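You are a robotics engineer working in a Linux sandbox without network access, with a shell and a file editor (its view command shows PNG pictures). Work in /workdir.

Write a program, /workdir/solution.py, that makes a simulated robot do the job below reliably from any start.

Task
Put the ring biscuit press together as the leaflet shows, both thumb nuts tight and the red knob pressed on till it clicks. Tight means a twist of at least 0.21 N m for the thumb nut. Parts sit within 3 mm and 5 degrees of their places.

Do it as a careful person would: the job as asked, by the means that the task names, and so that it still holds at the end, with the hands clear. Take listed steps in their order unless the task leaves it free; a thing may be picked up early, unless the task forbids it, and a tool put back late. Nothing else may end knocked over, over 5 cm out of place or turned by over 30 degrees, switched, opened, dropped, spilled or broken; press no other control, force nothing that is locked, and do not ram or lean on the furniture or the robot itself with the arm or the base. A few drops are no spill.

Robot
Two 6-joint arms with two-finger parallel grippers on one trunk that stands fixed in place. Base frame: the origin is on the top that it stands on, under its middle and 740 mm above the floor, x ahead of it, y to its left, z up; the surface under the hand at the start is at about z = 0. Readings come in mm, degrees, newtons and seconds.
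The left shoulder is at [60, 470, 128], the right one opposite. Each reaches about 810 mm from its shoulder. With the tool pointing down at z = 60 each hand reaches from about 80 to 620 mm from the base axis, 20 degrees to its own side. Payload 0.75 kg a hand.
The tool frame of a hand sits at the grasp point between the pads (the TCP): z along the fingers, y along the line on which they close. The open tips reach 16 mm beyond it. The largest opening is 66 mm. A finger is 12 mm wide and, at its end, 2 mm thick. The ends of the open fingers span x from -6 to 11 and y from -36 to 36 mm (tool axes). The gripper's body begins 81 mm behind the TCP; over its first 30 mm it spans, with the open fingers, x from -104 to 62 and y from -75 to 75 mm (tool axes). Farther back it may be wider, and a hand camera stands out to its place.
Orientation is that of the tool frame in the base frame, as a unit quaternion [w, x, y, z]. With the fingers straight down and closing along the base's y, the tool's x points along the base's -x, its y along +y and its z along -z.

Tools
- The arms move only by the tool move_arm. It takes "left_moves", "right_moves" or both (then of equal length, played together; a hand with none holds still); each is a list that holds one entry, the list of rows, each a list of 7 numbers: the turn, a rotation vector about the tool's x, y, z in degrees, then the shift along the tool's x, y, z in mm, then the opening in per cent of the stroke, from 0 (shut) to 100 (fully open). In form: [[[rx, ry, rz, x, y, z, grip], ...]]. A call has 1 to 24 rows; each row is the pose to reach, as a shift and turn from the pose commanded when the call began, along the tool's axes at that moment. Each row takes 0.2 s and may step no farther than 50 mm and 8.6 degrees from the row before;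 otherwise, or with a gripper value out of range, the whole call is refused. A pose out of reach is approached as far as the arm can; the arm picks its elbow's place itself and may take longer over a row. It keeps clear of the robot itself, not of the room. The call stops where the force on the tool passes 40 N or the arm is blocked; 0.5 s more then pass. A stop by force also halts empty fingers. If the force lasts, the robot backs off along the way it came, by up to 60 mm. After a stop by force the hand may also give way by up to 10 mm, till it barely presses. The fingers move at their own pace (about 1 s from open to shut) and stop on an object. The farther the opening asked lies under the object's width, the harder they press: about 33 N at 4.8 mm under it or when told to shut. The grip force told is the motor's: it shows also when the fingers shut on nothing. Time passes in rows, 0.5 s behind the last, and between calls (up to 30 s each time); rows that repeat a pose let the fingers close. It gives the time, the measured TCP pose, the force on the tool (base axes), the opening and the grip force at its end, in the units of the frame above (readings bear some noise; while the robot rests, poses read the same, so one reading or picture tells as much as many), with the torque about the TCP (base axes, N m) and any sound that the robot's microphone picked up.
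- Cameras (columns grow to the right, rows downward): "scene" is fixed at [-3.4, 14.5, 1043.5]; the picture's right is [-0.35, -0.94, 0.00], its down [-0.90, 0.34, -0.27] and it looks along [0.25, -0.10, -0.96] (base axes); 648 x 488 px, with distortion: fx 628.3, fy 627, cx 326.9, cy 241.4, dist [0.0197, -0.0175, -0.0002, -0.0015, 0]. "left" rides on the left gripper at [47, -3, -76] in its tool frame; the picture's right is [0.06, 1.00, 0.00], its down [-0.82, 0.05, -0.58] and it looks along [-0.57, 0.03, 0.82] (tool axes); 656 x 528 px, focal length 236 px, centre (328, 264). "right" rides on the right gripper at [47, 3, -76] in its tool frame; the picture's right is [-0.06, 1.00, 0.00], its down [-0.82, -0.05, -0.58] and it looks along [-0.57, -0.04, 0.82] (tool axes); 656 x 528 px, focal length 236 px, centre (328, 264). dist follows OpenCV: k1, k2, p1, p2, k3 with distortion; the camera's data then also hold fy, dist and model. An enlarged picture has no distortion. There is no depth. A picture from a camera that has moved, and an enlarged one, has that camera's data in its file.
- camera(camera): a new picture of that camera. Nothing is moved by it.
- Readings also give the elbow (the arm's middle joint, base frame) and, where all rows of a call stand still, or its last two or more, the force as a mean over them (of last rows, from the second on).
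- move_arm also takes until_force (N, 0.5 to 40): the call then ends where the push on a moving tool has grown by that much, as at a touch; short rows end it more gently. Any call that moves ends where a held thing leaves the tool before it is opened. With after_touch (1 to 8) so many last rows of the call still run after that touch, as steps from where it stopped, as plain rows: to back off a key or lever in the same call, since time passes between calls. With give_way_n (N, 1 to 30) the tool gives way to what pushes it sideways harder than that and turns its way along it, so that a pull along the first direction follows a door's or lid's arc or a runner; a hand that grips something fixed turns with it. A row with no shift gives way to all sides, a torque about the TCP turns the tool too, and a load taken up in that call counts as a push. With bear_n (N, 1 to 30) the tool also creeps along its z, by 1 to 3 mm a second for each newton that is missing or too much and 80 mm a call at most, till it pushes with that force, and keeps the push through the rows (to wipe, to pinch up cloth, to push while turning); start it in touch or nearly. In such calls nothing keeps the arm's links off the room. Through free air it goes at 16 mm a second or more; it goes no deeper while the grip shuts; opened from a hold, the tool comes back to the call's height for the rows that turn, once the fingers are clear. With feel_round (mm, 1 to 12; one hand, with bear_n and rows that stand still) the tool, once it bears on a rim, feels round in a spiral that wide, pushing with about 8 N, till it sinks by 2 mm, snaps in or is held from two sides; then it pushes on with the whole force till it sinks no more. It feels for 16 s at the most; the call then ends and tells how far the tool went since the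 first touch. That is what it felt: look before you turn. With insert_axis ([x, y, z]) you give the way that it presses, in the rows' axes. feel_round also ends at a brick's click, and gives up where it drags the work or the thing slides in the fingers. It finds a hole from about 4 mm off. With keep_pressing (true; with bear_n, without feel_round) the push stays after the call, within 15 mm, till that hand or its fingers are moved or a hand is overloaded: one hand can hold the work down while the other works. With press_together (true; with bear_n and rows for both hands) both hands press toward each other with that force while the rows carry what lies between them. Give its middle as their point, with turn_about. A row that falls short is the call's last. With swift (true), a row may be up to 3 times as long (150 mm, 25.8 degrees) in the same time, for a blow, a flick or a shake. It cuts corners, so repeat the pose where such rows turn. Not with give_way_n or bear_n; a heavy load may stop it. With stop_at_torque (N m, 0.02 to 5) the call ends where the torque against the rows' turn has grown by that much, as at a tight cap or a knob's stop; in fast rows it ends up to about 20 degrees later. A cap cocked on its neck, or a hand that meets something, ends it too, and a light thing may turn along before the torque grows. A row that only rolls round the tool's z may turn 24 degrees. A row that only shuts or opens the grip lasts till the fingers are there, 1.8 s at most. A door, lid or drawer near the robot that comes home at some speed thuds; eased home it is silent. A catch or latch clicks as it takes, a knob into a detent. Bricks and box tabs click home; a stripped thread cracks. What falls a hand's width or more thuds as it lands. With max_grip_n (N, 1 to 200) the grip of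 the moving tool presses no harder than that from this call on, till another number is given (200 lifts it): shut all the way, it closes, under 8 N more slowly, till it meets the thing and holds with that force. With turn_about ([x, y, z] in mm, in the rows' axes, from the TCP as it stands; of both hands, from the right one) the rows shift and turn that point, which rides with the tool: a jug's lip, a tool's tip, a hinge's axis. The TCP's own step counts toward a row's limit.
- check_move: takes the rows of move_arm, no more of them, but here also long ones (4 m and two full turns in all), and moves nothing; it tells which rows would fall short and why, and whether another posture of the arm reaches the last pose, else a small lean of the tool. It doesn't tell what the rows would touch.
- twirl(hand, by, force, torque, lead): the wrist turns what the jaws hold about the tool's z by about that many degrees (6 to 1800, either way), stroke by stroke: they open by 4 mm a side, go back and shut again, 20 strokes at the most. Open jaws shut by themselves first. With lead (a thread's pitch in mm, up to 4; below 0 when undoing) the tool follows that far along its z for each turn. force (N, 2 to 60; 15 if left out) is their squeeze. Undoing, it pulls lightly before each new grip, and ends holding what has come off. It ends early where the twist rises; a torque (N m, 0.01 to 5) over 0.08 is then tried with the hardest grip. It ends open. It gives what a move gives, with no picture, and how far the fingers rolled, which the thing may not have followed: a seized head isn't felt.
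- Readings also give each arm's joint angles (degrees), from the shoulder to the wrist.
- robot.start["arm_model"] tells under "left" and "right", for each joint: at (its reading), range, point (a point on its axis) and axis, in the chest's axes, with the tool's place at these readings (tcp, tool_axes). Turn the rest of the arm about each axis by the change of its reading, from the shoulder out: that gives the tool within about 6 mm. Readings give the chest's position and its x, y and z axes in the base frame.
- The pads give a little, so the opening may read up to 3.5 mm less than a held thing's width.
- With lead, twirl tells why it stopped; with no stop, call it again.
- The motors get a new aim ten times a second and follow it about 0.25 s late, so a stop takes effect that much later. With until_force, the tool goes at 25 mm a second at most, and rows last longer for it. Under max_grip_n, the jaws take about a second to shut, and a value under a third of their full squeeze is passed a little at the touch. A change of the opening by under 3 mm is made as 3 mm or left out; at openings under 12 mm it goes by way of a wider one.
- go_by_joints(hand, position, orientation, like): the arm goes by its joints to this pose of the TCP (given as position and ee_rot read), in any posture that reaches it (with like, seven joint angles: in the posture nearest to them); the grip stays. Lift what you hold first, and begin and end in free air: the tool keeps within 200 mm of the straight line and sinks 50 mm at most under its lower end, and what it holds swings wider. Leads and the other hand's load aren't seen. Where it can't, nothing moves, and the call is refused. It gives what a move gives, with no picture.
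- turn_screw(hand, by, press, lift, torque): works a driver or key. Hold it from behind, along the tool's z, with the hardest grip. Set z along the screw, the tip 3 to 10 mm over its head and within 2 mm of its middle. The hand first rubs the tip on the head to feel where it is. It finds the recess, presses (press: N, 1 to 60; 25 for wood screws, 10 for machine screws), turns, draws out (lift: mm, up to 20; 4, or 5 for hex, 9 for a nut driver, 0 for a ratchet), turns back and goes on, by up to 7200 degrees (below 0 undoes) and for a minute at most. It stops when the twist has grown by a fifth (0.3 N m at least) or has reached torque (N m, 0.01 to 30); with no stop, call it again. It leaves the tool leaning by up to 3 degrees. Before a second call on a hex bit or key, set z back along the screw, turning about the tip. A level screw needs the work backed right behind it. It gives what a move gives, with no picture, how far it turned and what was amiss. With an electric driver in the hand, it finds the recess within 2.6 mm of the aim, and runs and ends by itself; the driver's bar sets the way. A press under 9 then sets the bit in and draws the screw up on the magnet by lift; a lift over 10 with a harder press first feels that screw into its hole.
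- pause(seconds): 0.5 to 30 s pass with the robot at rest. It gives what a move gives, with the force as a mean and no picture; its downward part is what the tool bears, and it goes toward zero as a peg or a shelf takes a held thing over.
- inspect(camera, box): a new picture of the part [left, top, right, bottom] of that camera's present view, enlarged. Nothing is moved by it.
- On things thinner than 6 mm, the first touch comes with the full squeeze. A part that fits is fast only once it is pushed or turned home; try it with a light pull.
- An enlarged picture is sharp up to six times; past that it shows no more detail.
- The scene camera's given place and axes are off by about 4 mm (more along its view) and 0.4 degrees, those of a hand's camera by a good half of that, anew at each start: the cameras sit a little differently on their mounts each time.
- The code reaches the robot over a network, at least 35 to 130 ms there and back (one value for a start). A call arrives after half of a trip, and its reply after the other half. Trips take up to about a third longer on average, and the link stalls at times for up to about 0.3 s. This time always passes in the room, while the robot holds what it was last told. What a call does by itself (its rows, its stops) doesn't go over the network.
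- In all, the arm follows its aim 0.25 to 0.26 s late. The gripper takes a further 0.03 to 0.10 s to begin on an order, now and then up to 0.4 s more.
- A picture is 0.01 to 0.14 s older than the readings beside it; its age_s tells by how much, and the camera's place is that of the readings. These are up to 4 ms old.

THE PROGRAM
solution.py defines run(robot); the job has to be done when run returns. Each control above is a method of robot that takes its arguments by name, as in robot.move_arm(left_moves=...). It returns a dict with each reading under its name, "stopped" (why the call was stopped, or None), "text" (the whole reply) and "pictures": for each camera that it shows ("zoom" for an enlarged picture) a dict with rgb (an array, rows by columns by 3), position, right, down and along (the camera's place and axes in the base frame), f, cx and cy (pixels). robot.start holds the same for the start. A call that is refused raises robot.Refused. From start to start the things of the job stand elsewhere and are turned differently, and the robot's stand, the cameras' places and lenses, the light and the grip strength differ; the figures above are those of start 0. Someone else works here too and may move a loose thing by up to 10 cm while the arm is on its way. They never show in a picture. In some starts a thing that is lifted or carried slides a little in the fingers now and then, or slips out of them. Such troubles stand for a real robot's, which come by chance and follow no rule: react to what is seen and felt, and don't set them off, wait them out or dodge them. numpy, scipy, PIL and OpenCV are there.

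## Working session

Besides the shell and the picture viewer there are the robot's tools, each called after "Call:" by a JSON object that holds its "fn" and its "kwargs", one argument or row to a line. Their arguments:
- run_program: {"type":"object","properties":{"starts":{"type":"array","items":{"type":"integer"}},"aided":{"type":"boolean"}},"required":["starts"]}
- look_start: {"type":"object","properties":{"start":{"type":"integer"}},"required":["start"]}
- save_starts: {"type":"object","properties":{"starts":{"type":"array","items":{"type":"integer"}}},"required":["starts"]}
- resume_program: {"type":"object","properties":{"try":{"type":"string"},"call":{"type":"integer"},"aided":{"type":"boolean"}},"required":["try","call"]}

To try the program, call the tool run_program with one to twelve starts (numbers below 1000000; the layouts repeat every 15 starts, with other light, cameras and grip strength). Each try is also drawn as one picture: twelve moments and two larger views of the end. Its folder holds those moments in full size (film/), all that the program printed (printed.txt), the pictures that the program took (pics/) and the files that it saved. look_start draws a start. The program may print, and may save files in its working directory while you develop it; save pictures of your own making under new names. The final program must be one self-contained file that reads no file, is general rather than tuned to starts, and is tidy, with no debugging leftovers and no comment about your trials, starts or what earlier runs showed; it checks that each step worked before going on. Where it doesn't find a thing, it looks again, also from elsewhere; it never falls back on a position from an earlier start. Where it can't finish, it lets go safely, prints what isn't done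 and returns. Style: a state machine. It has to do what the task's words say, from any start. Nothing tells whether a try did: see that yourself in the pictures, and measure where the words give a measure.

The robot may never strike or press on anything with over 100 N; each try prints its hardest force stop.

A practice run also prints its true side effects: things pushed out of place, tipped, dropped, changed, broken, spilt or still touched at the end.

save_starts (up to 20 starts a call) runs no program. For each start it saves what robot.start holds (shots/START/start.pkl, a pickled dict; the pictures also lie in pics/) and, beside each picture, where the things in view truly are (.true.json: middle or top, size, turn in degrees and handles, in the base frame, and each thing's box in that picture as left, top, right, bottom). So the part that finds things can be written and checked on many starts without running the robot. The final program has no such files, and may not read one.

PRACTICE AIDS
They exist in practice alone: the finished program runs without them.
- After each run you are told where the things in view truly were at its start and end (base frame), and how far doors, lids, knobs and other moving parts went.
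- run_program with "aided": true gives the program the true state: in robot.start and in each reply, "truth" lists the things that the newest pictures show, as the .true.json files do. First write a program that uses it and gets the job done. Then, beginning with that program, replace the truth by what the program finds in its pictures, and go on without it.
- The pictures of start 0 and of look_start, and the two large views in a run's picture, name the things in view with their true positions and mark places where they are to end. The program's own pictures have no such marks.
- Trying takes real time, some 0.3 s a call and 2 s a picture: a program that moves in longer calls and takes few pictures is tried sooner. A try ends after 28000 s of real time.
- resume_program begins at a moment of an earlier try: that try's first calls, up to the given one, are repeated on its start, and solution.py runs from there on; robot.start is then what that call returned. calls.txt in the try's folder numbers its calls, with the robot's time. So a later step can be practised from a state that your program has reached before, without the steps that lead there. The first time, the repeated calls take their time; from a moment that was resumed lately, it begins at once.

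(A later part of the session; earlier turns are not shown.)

```bash
cd /workdir && cat src/h_plan.py src/i_rig.py
```

```text
# ---------------------------------------------------------------- what is in the way

ROOM_SIDE = 568.0


def arm_balls(shoulder, tools, width, held=None):
    """Centres (for each pose), radii and wanted margins of the balls that fill an arm and what it holds."""
    hand = np.vstack([finger_balls(width), palm_balls(width)] + ([] if held is None else [filling(held)]))
    joints = chain(shoulder, joints_for(shoulder, tools))[1]
    shares = np.linspace(0.25, 1, 6)[:, None]
    links = [joints[:, i, None] + (joints[:, i + 1, None] - joints[:, i, None]) * shares for i in (1, 2)]
    radii = np.concatenate([hand[:, 3], [42] * 5 + [52] + [38] * 6])
    margins = np.concatenate([np.interp(hand[:, 2], [-70, 10], [8, 1.0]), [12] * 12])
    return np.concatenate([tools(hand[:, :3])] + links, 1), radii, margins


def filling(body):
    """Balls that roughly fill a body."""
    balls = []
    for solid in body.shape.solids:
        half = np.array([*np.broadcast_to(solid.size, 2), (solid.high - solid.low) / 2])
        radius = max(half.min(), 4.0)
        steps = [np.linspace(-h, h, int(2 * h / radius / 1.5) + 1 + (h > 0)) for h in np.maximum(half - radius, 0)]
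        grid = np.stack(np.meshgrid(*steps), -1).reshape(-1, 3)
        if solid.round:
            grid[:, :2] *= np.minimum(1, max(half[0] - radius, 0) / (norm(grid[:, :2]) + 1e-6))[:, None]
        centres = body.pose(grid + [*solid.centre, solid.low + half[2]])
        balls.append(np.column_stack([centres, np.full(len(grid), radius)]))
    return np.vstack(balls)


class World:
    """The stand, the parts in place on it, the loose parts and the other things on the table."""

    def __init__(self):
        post = Shape().turned([(0, 0), (48, 0), (48, 50), (34, 50), (34, 125), (0, 125)])
        boom = Shape().turned([(0, 0), (28, 0), (28, 550), (0, 550)])
        foot = Shape().turned([(0, 0), (105, 0), (105, 25), (70, 25), (70, 70), (0, 70)])
        self.robot = [Body('post', Pose(), post), Body('boom', Pose(about(Y, -20), 100 * Z), boom),
                      *[Body('foot', Pose(p=flat(p)), foot) for p in SHOULDERS.values()]]
        self.stand, self.placed, self.loose, self.others = None, {}, [], []

    @property
    def press(self):
        return [self.stand, *self.placed.values()] if self.stand else []

    @property
    def bodies(self):
        return self.press + self.loose + self.others

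    def distances(self, centres, skip=(), balls=None):
        """How far each point is from the table, the walls, the things and, if given, a set of balls."""
        found = np.minimum(centres[..., 2], ROOM_SIDE - np.abs(centres[..., 1]))
        for body in self.bodies + self.robot:
            near = norm(centres - body.middle) < body.radius + 80
            if near.any() and not any(body is other for other in skip):
                found[near] = np.minimum(found[near], body.distance(centres[near]))
        return found if balls is None else np.minimum(found, ball_distances(centres, balls))

    def slack(self, arm, tools, width, skip=(), balls=None, held=None):
        """For each pose the least clearance of the arm, as a share of the margin that is wanted."""
        centres, radii, margins = arm_balls(arm.shoulder, tools, width, held)
        return ((self.distances(centres, skip, balls) - radii) / margins).min(1)

    def support(self, point):
        boards = [body for body in self.others if body.kind == 'board']
        return 8.0 if any(board.distance(flat(point) + 4 * Z) < 0 for board in boards) else 0.0

    def free_spots(self, skip=()):
        """Bare places on the table, with the room that each has."""
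        spots = np.array([(x, y, 4.0) for x in range(110, 470, 20) for y in range(-380, 381, 20)])
        room = np.min([body.distance(spots) for body in self.bodies + self.robot
                       if not any(body is other for other in skip)], 0)
        return flat(spots), room


def ball_distances(points, balls):
    centres, radii = balls
    squares = np.sum(points ** 2, -1)[..., None] - 2 * points @ centres.T + np.sum(centres ** 2, -1)
    return (np.sqrt(np.maximum(squares, 0)) - radii).min(-1)


def space_of(arm, tools=None):
    """The balls of an arm where it is, or at poses that it is to take, grown for safety."""
    centres, radii, _ = arm_balls(arm.shoulder, Pose.join([arm.pose if tools is None else tools]), OPEN)
    wanted = np.flatnonzero((radii > 8) | (np.arange(len(radii)) < 8))
    return centres[:, wanted].reshape(-1, 3), np.tile(radii[wanted] + 10, len(centres))


def posture_cost(arm, tools):
    """How awkward each pose is for the arm; infinite where it is out of reach."""
    q = joints_for(arm.shoulder, tools) - arm.model.state[:6]
    cost = (np.maximum(55 - q[..., 2], 0) / 20) ** 2 + (np.maximum(q[..., 2] - 145, 0) / 25) ** 2
    cost += (np.maximum(35 - q[..., 4], 0) / 20) ** 2 + (np.maximum(q[..., 4] - 105, 0) / 15) ** 2
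    cost += (q[..., 3] / 110) ** 2 + (q[..., 5] / 150) ** 4
    return np.where(np.all((q > JOINT_LOW) & (q < JOINT_HIGH), -1), cost, np.inf)


def crowding(slack):
    return np.where(slack > 0.3, 1.5 * np.maximum(2 - slack, 0) ** 2, np.inf)


def cheapest(costs, extra, limit=np.inf, tries=40):
    """The index and total of the least cost, where extra(index) adds a part that is slow to work out."""
    best, least = None, limit
    for index in np.argsort(costs)[:tries]:
        if costs[index] >= least:
            break
        total = costs[index] + extra(index)
        if total < least:
            best, least = index, total
    return best, (np.inf if best is None else least)


# ---------------------------------------------------------------- routes

def by_joints(arm, start, end):
    first, last = joints_for(arm.shoulder, start), joints_for(arm.shoulder, end)
    shares = np.linspace(0, 1, int(np.abs(last - first).max() / 1.5) + 2)
    return chain(arm.shoulder, first + np.outer(shares, last - first))[0]


def route(world, arm, goal, skip=(), margin=14.0):
    """A clear path to a pose: straight out of the start, by the joints, and straight into the goal."""
    start, other = arm.pose, space_of(arm.rig.other(arm))
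    width = max(arm.width, arm.opening)

    def survey(tools):
        centres, radii, _ = arm_balls(arm.shoulder, tools, width, arm.held)
        return centres, world.distances(centres, skip, other) - radii

    end_centres, end_room = survey(Pose.join([start, goal]))

    def clear(path):
        q = joints_for(arm.shoulder, path)
        low, high = np.minimum(JOINT_LOW, q[[0, -1]].min(0)) - 4, np.maximum(JOINT_HIGH, q[[0, -1]].max(0)) + 4
        if np.any((q < low) | (q > high)) or np.abs(np.diff(q, axis=0)).max() > 20:
            return False
        centres, room = survey(path[::2])
        wanted = (end_room[:, None] - 1.5 + 0.12 * norm(centres - end_centres[:, None])).min(0)
        return np.all(room >= np.minimum(wanted, margin))

    def exits(pose):
        back = unit(flat(-pose.axis) + 1e-3 * flat(arm.shoulder - pose.p))
        shifts = [0 * Z, 40 * Z, 90 * Z, 160 * Z, -60 * pose.axis, -130 * pose.axis, 70 * back, 130 * back + 30 * Z]
        ends = [pose.shifted(shift) for shift in shifts]
        return [end for end in ends if np.isfinite(posture_cost(arm, end)) and clear(straight(pose, end))] or [pose]

    def length(*poses):
        return sum(norm(a.p - b.p) for a, b in zip(poses, poses[1:]))

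    pairs = sorted(((a, b) for a in exits(start) for b in exits(goal)), key=lambda pair: length(start, *pair, goal))
    random = np.random.default_rng(0)
    trials = [[a, b] for a, b in pairs]
    for k in range(240):
        a, b = pairs[random.integers(len(pairs))]
        middle = (joints_for(arm.shoulder, a) + joints_for(arm.shoulder, b)) / 2
        middle += [0, -12, 0, 0, 0, 0] + random.normal(size=6) * np.array([8, 8, 10, 15, 15, 20]) * (1 + k / 100)
        trials.append([a, chain(arm.shoulder, np.clip(middle, JOINT_LOW, JOINT_HIGH))[0], b])
    for stops in trials:
        legs = [by_joints(arm, a, b) for a, b in zip(stops, stops[1:])]
        if all(clear(leg) for leg in legs):
            return Pose.join([straight(start, stops[0]), *legs, straight(stops[-1], goal)])
    raise Trouble('no clear way for the %s arm' % arm.side)


# ---------------------------------------------------------------- grips

APPROACH, HOVER = 50.0, 9.0
TURNS = np.arange(0, 360, 15.0)


def holds_of(name):
    """Ways to hold a part: the tool's pose in the part's frame, its lean from the part's axis, and a cost."""
    kind = KINDS[name]
    leans = np.arange(-45, 46, 7.5) if kind.plate else np.arange(-172.5, 180, 7.5)
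    for rank, place in enumerate(kind.holds):
        for lean in leans:
            R = tool_rotation(0, lean)
            if kind.plate:
                point = [place, 0, 1.6 + (finger_balls(0)[:8, :3] - PAD).dot(-R[2]).max() + 1.5]
                cost = (place / 14) ** 2 + (lean / 40) ** 2
            else:
                point, cost = [0, 0, place], 0.4 * rank + ((abs(lean) - 33) / 45) ** 2
            yield Pose(R, point - R @ PAD), lean, cost


def spun(body):
    """The poses in which a part looks the same as it does now."""
    kind, pose = KINDS[body.kind], body.pose
    if not kind.plate:
        pose = Pose(about(Z, heading(pose.axis)) @ about(Y, angle(pose.axis, Z)), pose.p)
    poses = [pose]
    if kind.reversible:
        poses.append(pose @ Pose().turned(about(Y, 180), body.centre))
    return Pose.join([each @ Pose(about(Z, TURNS[::12] if kind.plate else TURNS)) for each in poses])


class Goal:
    """Poses, with their costs, in which a part may be let go, and how far above them it comes in."""

    def __init__(self, poses, costs, rise, lean=(-180, 180), fall=0.0):
        self.poses, self.costs, self.lean, self.fall = poses, np.broadcast_to(costs, len(poses)), lean, fall
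        self.heights = np.linspace(0, rise, int(rise / (5 if fall else 20)) + 2)


class Grip:
    """A plan: the tool's pose at the pick, the part's pose in the tool, and where the part goes."""

    def __init__(self, arm, pick, in_hand, target, fall, cost):
        self.arm, self.pick, self.in_hand, self.target, self.fall, self.cost = arm, pick, in_hand, target, fall, cost


def gape(name, spare):
    return min(KINDS[name].width + spare, OPEN)


def way_in(tools, goal):
    """How far back along the fingers the hand comes in from outside the posts."""
    under = np.maximum(POST_TOP - tools.p[..., 2] - goal.heights[-1], 0)
    return np.minimum(under, 45 / (norm(flat(tools.axis)) + 0.01))


def put_costs(arm, goal, hold):
    tools = goal.poses @ hold
    tops = tools.shifted(Z * goal.heights[-1])
    passed = Pose.join([tools, tops, tops.shifted(-way_in(tools, goal)[:, None] * tools.axis)])
    return goal.costs + posture_cost(arm, passed).reshape(3, -1).mean(0)


def put_crowding(world, arm, part, goal, target, hold):
    """The cost of what is near the hand as it brings a part, lets go and leaves; and how far the part has to fall."""
    width, tool = gape(part.kind, 8), target @ hold
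    costs = crowding(world.slack(arm, tool.shifted(np.outer(goal.heights, Z)), width, [part]))
    totals = np.maximum.accumulate(costs[::-1])[::-1] + goal.heights / 10
    totals[goal.heights > goal.fall] = np.inf
    lowest = np.argmin(totals)
    if not goal.fall and np.isfinite(totals[lowest]):
        backs = tool.shifted(np.outer(np.linspace(15, max(way_in(tool, goal), 45), 5), -tool.axis))
        leaving = world.slack(arm, backs, width, [part])
        coming = world.slack(arm, backs.shifted(Z * goal.heights[-1]), width, [part], held=part.at(hold.inv()))
        totals[lowest] += crowding(np.minimum(leaving, coming)).max() / 2
    return totals[lowest], goal.heights[lowest]


def plan_grip(world, arms, part, goal, shunned=()):
    """The best way for one of the arms to take a part and bring it to a goal, or None."""
    kind, poses, options = KINDS[part.kind], spun(part), []
    bare, palm, fingers = part.at(Pose()), palm_balls(kind.width), finger_balls(kind.width + 3)
    arms = [arm for arm in arms if norm(part.middle - arm.shoulder) < 760]
    for hold, lean, cost in holds_of(part.kind):
        if not goal.lean[0] <= lean <= goal.lean[1] or np.min(bare.distance(hold(palm[:, :3])) - palm[:, 3]) < 5 \
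                or np.min(bare.distance(hold(fingers[:, :3])) - fingers[:, 3]) < 0:
            continue
        picks = poses @ hold
        for arm in arms:
            passed = Pose.join([picks.shifted(shift) for shift in (0 * Z, -APPROACH * picks.axis, APPROACH * Z)])
            pick_costs = posture_cost(arm, passed).reshape(3, -1).mean(0) + 3 * picks.R[:, 2, 1] ** 2
            pick_costs += max(-np.sign(arm.shoulder[1]) * part.middle[1], 0) / 40
            pick_costs[picks.axis[:, 2] > -0.2] = np.inf
            for failed in shunned:
                pick_costs += 3 * (picks.gap(failed)[1] < 25)
            if np.isfinite(pick_costs.min()):
                puts = put_costs(arm, goal, hold)
                options.append((cost + pick_costs.min() + puts.min(), cost, arm, hold, pick_costs, puts))
    best = None
    for floor, cost, arm, hold, pick_costs, puts in sorted(options, key=lambda option: option[0]):
        limit = best.cost if best else np.inf
        if floor >= limit:
            break

        def near_pick(i):
            tool = poses[i] @ hold
            shifts = np.vstack([np.outer([0, 15, 30, APPROACH], -tool.axis), np.outer([20, APPROACH], Z)])
            return crowding(world.slack(arm, tool.shifted(shifts), gape(part.kind, 20), [part])).max()

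        def near_put(j):
            return put_crowding(world, arm, part, goal, goal.poses[j], hold)

        i, picking = cheapest(pick_costs, near_pick, limit - cost - puts.min())
        if i is None:
            continue
        j, putting = cheapest(puts, lambda j: near_put(j)[0], limit - cost - picking)
        if j is not None:
            best = Grip(arm, poses[i] @ hold, hold.inv(), goal.poses[j], near_put(j)[1], cost + picking + putting)
    return best


def plan_look(world, arm, point, distance, cost_of, balls=None, skip=()):
    """A pose from which the hand's camera sees a point beside the fingers; cost_of rates the lines of sight."""
    sight = about(Y, -13) @ Z
    turns, tilts, spans = [part.ravel() for part in np.meshgrid(TURNS, np.arange(-15, 76, 10.0), [1, 1.25])]
    R = tool_rotation(turns, tilts)
    tools = Pose(R, point - apply(R, arm.mount.p + np.outer(spans * distance, sight)))
    costs = posture_cost(arm, tools) + cost_of(R @ sight) + 2 * (spans - 1) + norm(tools.p - arm.pose.p) / 600

    def near(i):
        return crowding(world.slack(arm, tools[i:i + 1], OPEN, skip, balls) / 2.5)[0] \
            + 20 * (world.distances(tools[i](PAD[None]), skip)[0] < 35)

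    index, _ = cheapest(costs, near, tries=200)
    if index is None:
        raise Trouble('no place to look from')
    return tools[index]


# ---------------------------------------------------------------- the robot and its cameras

class Balls:
    """Hides what lies behind a set of balls."""

    def __init__(self, centres, radii):
        self.centres, self.radii = centres, radii

    def blocks(self, points, eye):
        rays, offsets = points - eye, self.centres - eye
        along = unit(rays) @ offsets.T
        aside = np.sum(offsets ** 2, 1) - along ** 2
        return np.any((aside < self.radii ** 2) & (along > 0) & (along < norm(rays)[:, None]), 1)


def plain_view(picture, camera):
    return View(picture['rgb'], camera, picture['f'], (picture['cx'] - 0.5, picture['cy'] - 0.5))


class Rig:
    """Both arms and the three cameras."""

    def __init__(self, robot):
        self.robot, self.firsts = robot, robot.start['pictures']
        self.arms = [Arm(self, side, robot.start) for side in SHOULDERS]
        self.scene_camera, self.text = camera_pose(self.firsts['scene']), ''
        for arm in self.arms:
            self.find_mount(arm)

    def other(self, arm):
        return self.arms[arm is self.arms[0]]

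    def call(self, name, **arguments):
        try:
            reply = getattr(self.robot, name)(**arguments)
        except self.robot.Refused as refusal:
            raise Trouble('%s was refused: %s' % (name, refusal))
        if name != 'inspect':
            self.text = reply['text']
            for arm in self.arms:
                arm.note(reply)
        return reply

    def find_mount(self, arm):
        """Correct the place of a hand's camera by where it sees the fingers."""
        view = plain_view(self.firsts[arm.side], arm.told_mount)
        fingers = [Body('finger', Pose(), finger(side, arm.width)) for side in (1, -1)]
        fit = refine([view], fingers, shift=1.5, turn=0.3, pivot=PAD)
        if fit.score > 0.4:
            arm.mount = fit.motion.inv() @ arm.told_mount

    def camera(self, arm):
        return arm.pose @ arm.mount if arm else self.scene_camera

    def screens(self, viewer):
        """The parts of the arms that may hide something from a camera."""
        found = []
        for arm in self.arms:
            own = arm is viewer
            found += [Body('finger', arm.pose, finger(side, arm.width, 1.0 if own else 2.5)) for side in (1, -1)]
            if not own:
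                centres, radii, _ = arm_balls(arm.shoulder, Pose.join([arm.pose]), arm.width)
                first = len(finger_balls(0))
                found.append(Balls(centres[0, first:], radii[first:] + 5))
        return found

    def snap(self, arm, points=None, margin=0.0):
        """A picture from a hand's camera, or from the scene's for no arm, enlarged so that it just shows points."""
        name = arm.side if arm else 'scene'
        whole = plain_view(self.firsts[name], self.camera(arm))
        size = np.array(whole.valid.shape[::-1], float)
        low, high = np.zeros(2), size
        if points is not None:
            around = (np.reshape(points, (-1, 1, 3)) + margin * np.vstack([np.eye(3), -np.eye(3)])).reshape(-1, 3)
            pixels = np.clip(whole.project(around), 0, size)
            low, high = pixels.min(0), pixels.max(0)
        span = size * np.clip(((high - low) / size).max(), 1 / 6, 1)
        corner = np.clip((low + high - span) / 2, 0, size - span)
        picture = self.call('inspect', camera=name, box=[*corner.tolist(), *(corner + span).tolist()])
        picture = picture['pictures']['zoom']
        if arm:
            arm.note_camera(camera_pose(picture))
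        view = plain_view(picture, self.camera(arm))
        view.screens = self.screens(arm)
        return view


def corners(body):
    low, high = body.shape.low, body.shape.high
    return body.pose([(x, y, z) for x in (low[0], high[0]) for y in (low[1], high[1]) for z in (low[2], high[2])])
```

```bash
cd /workdir && cat src/x_job.py src/y_dev.py exp/aided.py exp/trace.py exp/mock.py
```

```text
# ---------------------------------------------------------------- the job

RECEIVERS = {'cup': 'yoke', 'die': 'cup', 'barrel': 'cup', 'plunger': 'barrel', 'bridge': 'plunger',
             'knob': 'plunger'}
SEEN = 0.35


class Job:
    """The state machine. Each state is a method that returns the next one."""

    def __init__(self, robot):
        self.rig, self.world = Rig(robot), World()
        self.step = self.part = self.grip = self.arm = self.target = None
        self.to_seat, self.shunned, self.troubles = False, [], 0

    def run(self):
        state = self.survey
        while state:
            try:
                state = state()
            except Trouble as trouble:
                print('Trouble: %s' % trouble)
                state = None

    # ------------------------------------------------------------ helpers

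    def go(self, arm, pose, skip=(), pace=32.0):
        stopped = arm.travel(route(self.world, arm, pose, skip), pace)
        if stopped:
            raise Trouble('the %s arm stopped on its way: %s' % (arm.side, stopped))

    def seat(self, step):
        name, side = step
        return self.world.stand.pose @ Pose(p=(side * POST_X, 0, KINDS[name].seat))

    def anchor(self, arm, view, others=()):
        """Learn from the press in a picture where the hand's camera truly was."""
        press, pivot = self.world.press, self.world.stand.middle
        arm.model.move_to(arm.q)
        doubt = arm.model.expected(arm.q, pivot)
        fit = locate([view], press, [*others, *self.world.loose], max(doubt, 3), 1.5 + doubt / 10, 2.5 * doubt + 4)
        if fit.score < SEEN or fit.count < 60:
            return False
        arm.model.learn(arm.q, fit)
        view.camera, view.screens = self.rig.camera(arm), self.rig.screens(arm)
        return True

    def watch_from(self, arm, worker, point, poses):
        """Bring the idle hand to where it sees a point from the side of the working hand, out of its way."""
        busy = space_of(worker, Pose.join([worker.pose, *poses]))
        ahead = unit(flat(poses[-1].axis) + 0.3 * flat(-poses[-1].R[:, 0]))

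        def cost_of(sights):
            return 4 * (unit(flat(sights)) @ ahead) ** 2 + ((angle(sights, -Z) - 65) / 20) ** 2

        camera = self.rig.camera(arm)
        seen = camera.local(point)
        if cost_of(point - camera.p) > 1.5 or not -0.9 < seen[1] / seen[2] < -0.2 or abs(seen[0] / seen[2]) > 0.6 \
                or not 0 < seen[2] < 400 or self.world.slack(arm, Pose.join([arm.pose]), OPEN, balls=busy)[0] < 2:
            self.go(arm, plan_look(self.world, arm, point, 270, cost_of, busy))

    # ------------------------------------------------------------ states

    def choose(self):
        """Plan the next pick: the leaflet's next part, or first what lies in its way."""
        world, arms = self.world, self.rig.arms
        self.step = next((step for step in LEAFLET_ORDER if step not in world.placed), None)
        if self.step is None:
            return None
        name, seat = self.step[0], self.seat(self.step)
        kind = KINDS[name]
        part = min((body for body in world.loose if body.kind == name), key=lambda body: norm(body.middle - seat.p))
        poses = seat @ Pose(about(Z, TURNS[::12] if kind.plate else TURNS))
        goal = Goal(poses, 0.0, kind.gates[0] + HOVER, kind.lean, 70.0 if name == 'yoke' else 0.0)
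        self.grip = plan_grip(world, arms, part, goal, self.shunned)
        if not self.grip:
            raise Trouble('no way to take the %s' % name)
        self.part, self.arm, self.to_seat = part, self.grip.arm, True
        return self.reach

    def reach(self):
        """Bring the open hand before the part and look at it from there."""
        arm, grip, part = self.arm, self.grip, self.part
        put = grip.target @ grip.in_hand.inv()
        entry = put.shifted(Z * KINDS[part.kind].gates[0])
        before = grip.pick.shifted(-APPROACH * grip.pick.axis)
        self.watch_from(self.rig.other(arm), arm, (entry @ grip.in_hand).p, [before, put, entry])
        arm.opening = gape(part.kind, 20)
        self.go(arm, before)
        view = self.rig.snap(arm, corners(part), 15)
        others = [body for body in self.world.bodies if body is not part]
        fit = locate([view], [part], others, shift=(8, 8, 3), turn=4, reach=18)
        if fit.score < SEEN:
            raise Trouble('the %s is not where it was' % part.kind)
        part.pose, grip.pick = fit.motion @ part.pose, fit.motion @ grip.pick
        return self.grasp

    def grasp(self):
        arm, grip, part = self.arm, self.grip, self.part
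        arm.settle(grip.pick.shifted(-25 * grip.pick.axis), tries=1)
        arm.line(grip.pick.shifted(-3 * grip.pick.axis), pace=9)
        arm.line(grip.pick)
        arm.grip(0)
        if not -4.5 < arm.width - KINDS[part.kind].width < 2:
            raise Trouble('the fingers did not close on the %s' % part.kind)
        in_hand = arm.pose.inv() @ grip.pick @ grip.in_hand
        arm.held = part.at(in_hand.shifted(-Y * (arm.pose.inv() @ grip.pick)(PAD)[1]))
        self.world.loose.remove(part)
        arm.line(arm.pose.shifted(Z * APPROACH))
        return self.carry

    def tool_for(self, height, offset=0 * Z):
        """The tool's pose that holds the part at a height over its target."""
        return self.target.shifted(Z * height + offset) @ self.arm.held.pose.inv()

    def carry(self):
        self.target = self.grip.target
        self.go(self.arm, self.tool_for(KINDS[self.part.kind].gates[0] + HOVER + 4))
        return self.align

    def align(self):
        """See from both hands how the part sits in the fingers and where its way in lies."""
        arm, watcher, world = self.arm, self.rig.other(self.arm), self.world
        name = self.part.kind
        mouth = self.target.p + Z * KINDS[name].gates[0]
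        tops = world.stand.pose([(-POST_X, 0, 170), (POST_X, 0, 170), (0, 0, 40)])
        views = [self.rig.snap(arm), self.rig.snap(watcher, np.vstack([corners(arm.load), tops, mouth]), 20)]
        views = [view for hand, view in zip((arm, watcher), views) if self.anchor(hand, view, [arm.load])]
        load = arm.load
        fit = locate(views, [load], world.bodies, shift=4, turn=5, reach=10, pivot=arm.pose(PAD))
        if fit.score < SEEN:
            raise Trouble('the %s is not seen in the hand' % name)
        arm.held = load.moved(arm.pose.inv() @ fit.motion)
        receiver = world.placed.get((RECEIVERS.get(name), 0))
        if receiver:
            others = [body for body in world.bodies if body is not receiver] + [arm.load]
            found = refine(views, [receiver], others, shift=(0.7, 0.7, 0.3), turn=0.4, spreads=(3, 2, 1.5, 1, 1))
            receiver.pose = found.motion @ receiver.pose
        if not KINDS[name].plate:
            self.target = Pose(swing(arm.load.pose.axis, Z) @ arm.load.pose.R, self.target.p)
        return self.insert

    def height(self):
        return self.arm.load.pose.p[2] - self.target.p[2]

    def aside(self, offset):
        """How far the part is from the line along which it goes in."""
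        points = [(-POST_X, 0, 0), (POST_X, 0, 0)] if KINDS[self.part.kind].plate else [(0, 0, 0)]
        return norm(flat(self.arm.load.pose(points) - self.target(points) - offset)).max()

    def pass_gate(self, gate, offset):
        arm = self.arm
        for above in (5, 3.5, 2.5, 2, 1.5, 1.5):
            arm.line(self.tool_for(gate + above, offset))
            if above < 4 and self.aside(offset) < 0.4:
                break
        below = max(gate - 6, -2)
        arm.line(self.tool_for(below, offset), pace=4, free=False)
        return self.height() < max(below, 0) + 2.5

    def insert(self):
        arm, name = self.arm, self.part.kind
        receiver = self.world.placed.get((RECEIVERS.get(name), 0))
        offset = flat(receiver.pose(Z * receiver.shape.high[2]) - self.target.p) if receiver else 0 * Z
        for gate in KINDS[name].gates:
            if not self.pass_gate(gate, offset):
                raise Trouble('the %s does not go in' % name)
            offset = 0 * Z
        if self.height() > self.grip.fall + 1:
            arm.line(self.tool_for(self.grip.fall - 1.5), pace=8, free=False)
        return self.release

    def release(self):
        arm = self.arm
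        self.part = arm.load.at(self.target)
        arm.held = None
        arm.grip(gape(self.part.kind, 8))
        if self.grip.fall or KINDS[self.part.kind].plate:
            away = Z * (POST_TOP + 25 - arm.pose.p[2])
        else:
            away = -45 * arm.pose.axis
        arm.line(arm.pose.shifted(away), pace=15)
        return self.verify

    def verify(self):
        arm, world, part = self.arm, self.world, self.part
        view = self.rig.snap(arm)
        self.anchor(arm, view, [part])
        fit = locate([view], [part], world.bodies, shift=1.5, turn=1.5, reach=5)
        part.pose = fit.motion @ part.pose
        world.placed[self.step] = part
        return self.choose


# ---------------------------------------------------------------- DEV ONLY
import pickle, time, os, sys, traceback, functools, base64, zlib
np.set_printoptions(precision=2, suppress=True, linewidth=200)
DEV = dict(n=0, calls=0, clock=0.0, t0=time.time(), truth=None, state='')
NAMES = {'press stand': 'stand', 'catch dish': 'dish', 'wide yoke': 'yoke', 'die cup': 'cup', 'ring die': 'die', 'dough barrel': 'barrel', 'plunger': 'plunger',
         'spacer sleeve': 'sleeve', 'narrow bridge': 'bridge', 'thumb nut': 'nut', 'palm knob': 'knob', 'draining board': 'board', 'peg board': 'board', 'press leaflet': 'leaflet'}
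def log(*a):
    with open('log.txt', 'a') as f: print('[%d %.0fs %.0f]' % (DEV['calls'], DEV['clock'], time.time() - DEV['t0']), *a, file=f)
_call = Rig.call
def call(self, name, **kw):
    r = _call(self, name, **kw); DEV['calls'] += 1
    if 'clock' in r: DEV['clock'] = r['clock']
    if r.get('truth'): DEV['truth'] = r['truth']
    if name != 'inspect':
        with open('moves.txt', 'a') as f: print(DEV['calls'], DEV['state'], {k: v for k, v in kw.items() if 'moves' not in k}, [len(v[0]) for k, v in kw.items() if 'moves' in k], r['text'].replace('\n', ' | '), file=f)
        if r['stopped']: log('STOPPED', r['stopped'])
        for k in r:
            if 'sound' in k or 'heard' in k:
                if r[k]: log('SOUND', k, r[k])
    return r
Rig.call = call
_follow = Arm.follow
def follow(self, rows, *a, **kw):
    s = _follow(self, rows, *a, **kw); T = rows[-1]
    log('   move', self.side[0], len(rows), 'to', T(PAD), 'err', self.pose(PAD) - T(PAD), rotvec(self.pose.R @ T.R.T), 'F', self.force, 'w %.1f' % self.width)
    return s
Arm.follow = follow
_snap = Rig.snap
def snap(self, arm, *a, **kw):
    v = _snap(self, arm, *a, **kw); DEV['n'] += 1; v.tag = DEV['n']; v.who = arm.side if arm else 'scene'
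    return v
Rig.snap = snap
def overlay(view, bodies, others):
    im = (255 * (view.rgb[:, :, ::-1] / 255.) ** 0.75).astype(np.uint8).copy()
    for u in view.outline(bodies, others, step=7)[1]: cv2.circle(im, (int(u[0] * 16), int(u[1] * 16)), 14, (255, 0, 255), -1, cv2.LINE_AA, 4)
    return im
def bare(v):
    return dict(jpg=cv2.imencode('.png', v.rgb)[1], R=v.camera.R, p=v.camera.p, f=v.f, c=v.centre, screens=[(s.pose.R, s.pose.p, s.shape.hull.points) if isinstance(s, Body) else (s.centres, s.radii) for s in v.screens], tag=v.tag, who=v.who)
_locate = locate
def locate(views, bodies, others=(), *a, **kw):
    f = _locate(views, bodies, others, *a, **kw)
    if not views or not hasattr(views[0], 'tag'): return f
    moved = [b.moved(f.motion) for b in bodies]; c = f.pivot if f.pivot is not None else bodies[0].middle
    name = 'f%03d_%s_%s' % (views[0].tag, DEV['state'], bodies[0].kind)
    log('  fit', name, [v.who for v in views], 'score %.2f n %d' % (f.score, f.count), 'shift', f.motion(c) - c, 'turn', rotvec(f.motion.R), 'sd', None if f.doubt is None else np.sqrt(np.diag(f.doubt)))
    cv2.imwrite(name + '.jpg', np.hstack([cv2.resize(overlay(v, moved, others), (656, 528)) if v.rgb.shape[0] != 528 else overlay(v, moved, others) for v in views]))
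    pk = lambda B: [(b.kind, b.pose.R, b.pose.p) for b in B if b.kind in SHAPES]
    pickle.dump(dict(views=[bare(v) for v in views], bodies=pk(bodies), others=pk(others), a=a, kw=kw, motion=(f.motion.R, f.motion.p), score=f.score), open(name + '.pkl', 'wb'))
    return f
_learn = ArmModel.learn
def learn(self, q, fit):
    T = fit.motion.inv() @ self.true(q)
    with open('model.pkl', 'ab') as f: pickle.dump((self.shoulder, q, T.R, T.p, fit.pivot, fit.doubt), f)
    _learn(self, q, fit)
ArmModel.learn = learn
def truth_body(t):
    k = NAMES[t['name']]; b = Body(k, Pose()); R = about(Z, t['yaw'] + (90 if k == 'leaflet' else 0))
    if k in ('stand', 'board', 'leaflet'): return b.at(Pose(R, [*t['centre'][:2], 0]))
    return b.at(Pose(R, np.array(t['centre']) - R @ b.centre))
class Saver(pickle.Pickler):
    def persistent_id(self, o):
        if o is DEV.get('robot'): return ('robot',)
        if isinstance(o, type) and o.__name__ in globals() and globals()[o.__name__] is o and o.__name__ != 'Rotation': return ('class', o.__name__)
        if isinstance(o, (Shape, Hull)):
            for k, s in SHAPES.items():
                if o is s: return ('shape', k)
class Loader(pickle.Unpickler):
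    def persistent_load(self, i): return DEV['robot'] if i[0] == 'robot' else globals()[i[1]] if i[0] == 'class' else SHAPES[i[1]]
def traced(name):
    fn = getattr(Job, name)
    @functools.wraps(fn)
    def w(self, *a):
        DEV['state'] = name; log('STATE', name, self.step)
        if name in CHECKPOINTS:
            with open('ck_%03d_%s.pkl' % (DEV['calls'], name), 'wb') as f: Saver(f).dump(self)
        r = fn(self, *a)
        if name == 'choose' and self.grip:
            g = self.grip; put = g.target @ g.in_hand.inv()
            log('  plan', self.part.kind, g.arm.side, 'cost %.1f fall %.0f' % (g.cost, g.fall), 'pad', g.in_hand.local(PAD), 'lean %.0f' % angle(g.in_hand.axis, -Z), 'pick q', joints_for(g.arm.shoulder, g.pick).round(), 'put q', joints_for(g.arm.shoulder, put).round(), 'at', g.target.p)
        if name == 'align' and self.arm.held: log('  in hand: pad', self.arm.held.pose.local(PAD), 'axis', self.arm.held.pose.axis)
        if name in ('insert',): log('  height %.1f' % self.height())
        if name in ('verify',) and self.step in self.world.placed: log('  placed', self.world.stand.pose.local(self.part.pose.p), 'tilt %.1f' % angle(self.part.pose.axis, Z))
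        return r
    setattr(Job, name, w)
CHECKPOINTS = ('choose', 'carry', 'screw', 'press')
def survey(self):
    w, rig = self.world, self.rig
    T = rig.robot.start['truth']; T = T['things'] if isinstance(T, dict) else T
    for t in T:
        if t['name'] not in NAMES: continue
        b = truth_body(t)
        if b.kind == 'stand': w.stand = b
        elif b.kind in KINDS: w.loose.append(b)
        else: w.others.append(b)
    log([(b.kind, b.middle) for b in w.bodies])
    for arm in rig.arms:
        s = np.sign(arm.shoulder[1]); log('mount', arm.mount.p - arm.told_mount.p)
        self.go(arm, Pose(tool_rotation(-s * 40, 15), [270, s * 270, 290]))
    for arm in rig.arms:
        self.anchor(arm, rig.snap(arm))
    return self.choose
Job.survey = survey
import inspect as _i
for _n in STATES if 'STATES' in globals() else ('survey', 'choose', 'reach', 'grasp', 'carry', 'align', 'insert', 'release', 'verify'): traced(_n)
def run(robot):
    DEV['robot'] = robot
    try:
        if 'RESUME' in globals():
            job = Loader(open(RESUME, 'rb')).load(); DEV['calls'] = int(os.path.basename(RESUME).split('_')[1])
            job.survey = getattr(job, globals().get('RESUME_AT') or os.path.basename(RESUME)[:-4].split('_', 2)[2])
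        else: job = Job(robot)
        job.run()
    except Exception:
        log(traceback.format_exc()); print(traceback.format_exc()[-600:])
    log('END cpu %.0f' % time.process_time())
# kinematic dry run: python exp/mock.py START...
import sys,os,pickle,json,time,glob
os.makedirs('/tmp/mock',exist_ok=True); os.chdir('/tmp/mock')
for f in glob.glob('*'): os.remove(f)
G={}
import types
mod=types.ModuleType('sol'); sys.modules['sol']=mod; G=mod.__dict__
exec(compile(open('/workdir/solution.py').read(),'/workdir/solution.py','exec'),G)
globals().update({k:G[k] for k in('np','Pose','rot','rotvec','Rotation','quaternion_matrix','camera_pose','KINDS','Fit','norm','joints_for','SHOULDERS')})
class Mock:
    class Refused(Exception): pass
    def __init__(s,n):
        s.start=pickle.load(open(f'/workdir/shots/{n}/start.pkl','rb'))
        T=[]
        for c in('scene','left','right'):
            for t in json.load(open(f'/workdir/shots/{n}/pics/000_{c}.true.json'))['things']:
                if not any(t['centre']==u['centre'] for u in T): T.append(t)
        s.start['truth']=T; s.t=0; s.pics=0; s.n=n
        s.P={h:Pose(quaternion_matrix(s.start[h+'_ee_rot']),s.start[h+'_position']) for h in('left','right')}; s.w={h:66. for h in s.P}
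        s.M={h:s.P[h].inv()@camera_pose(s.start['pictures'][h]) for h in s.P}
    def reply(s):
        r=dict(stopped=None,text='',clock=s.t)
        for h,P in s.P.items():
            q=Rotation.from_matrix(P.R).as_quat(); r.update({h+'_position':list(P.p),h+'_ee_rot':[q[3],*q[:3]],h+'_grip_width':s.w[h],h+'_force':[0,0,0],h+'_ft_torque':[0,0,0]})
        return r
    def move_arm(s,left_moves=None,right_moves=None,swift=False,**kw):
        for h,m in(('left',left_moves),('right',right_moves)):
            if not m: continue
            rows=m[0]; assert 1<=len(rows)<=24; last=Pose(); k=3 if swift else 1
            for r in rows:
                T=Pose(rot(r[:3]),r[3:6]); d,a=last.gap(T); last=T
                assert d<=50*k and a<=8.6*k,(d,a)
            s.P[h]=s.P[h]@last; w=rows[-1][6]*0.66
            s.w[h]=w if w>0 else KINDS[G['DEV']['job'].part.kind].width
            s.t+=0.2*len(rows)+0.6
        return s.reply()
    def pause(s,seconds): s.t+=seconds; return s.reply()
    def inspect(s,camera,box):
        p=dict(s.start['pictures'][camera]); s.pics+=1
        if camera!='scene':
            C=s.P[camera]@s.M[camera]; p.update(position=C.p,right=C.R[:,0],down=C.R[:,1],along=C.R[:,2])
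        return dict(pictures=dict(zoom=p))
fake=lambda views,bodies,*a,**k:Fit(Pose(),0.8,300,np.eye(6)*0.1,bodies[0].middle)
G['locate']=G['refine']=fake; G['Arm'].PLAY=np.full(6,1e-3)
_init=G['Job'].__init__
def init(self,r): G['DEV']['job']=self; _init(self,r)
G['Job'].__init__=init
if os.environ.get('MOCKX'): exec(open(os.environ['MOCKX']).read(),G)
for n in sys.argv[1:]:
    m=Mock(int(n)); t=time.time(); G['DEV'].update(calls=0); G['log']('START',n); G['run'](m); print('start',n,'sim %.0f pics %d cpu %.0f'%(m.t,m.pics,time.time()-t),'placed',len(G['DEV']['job'].world.placed))
```

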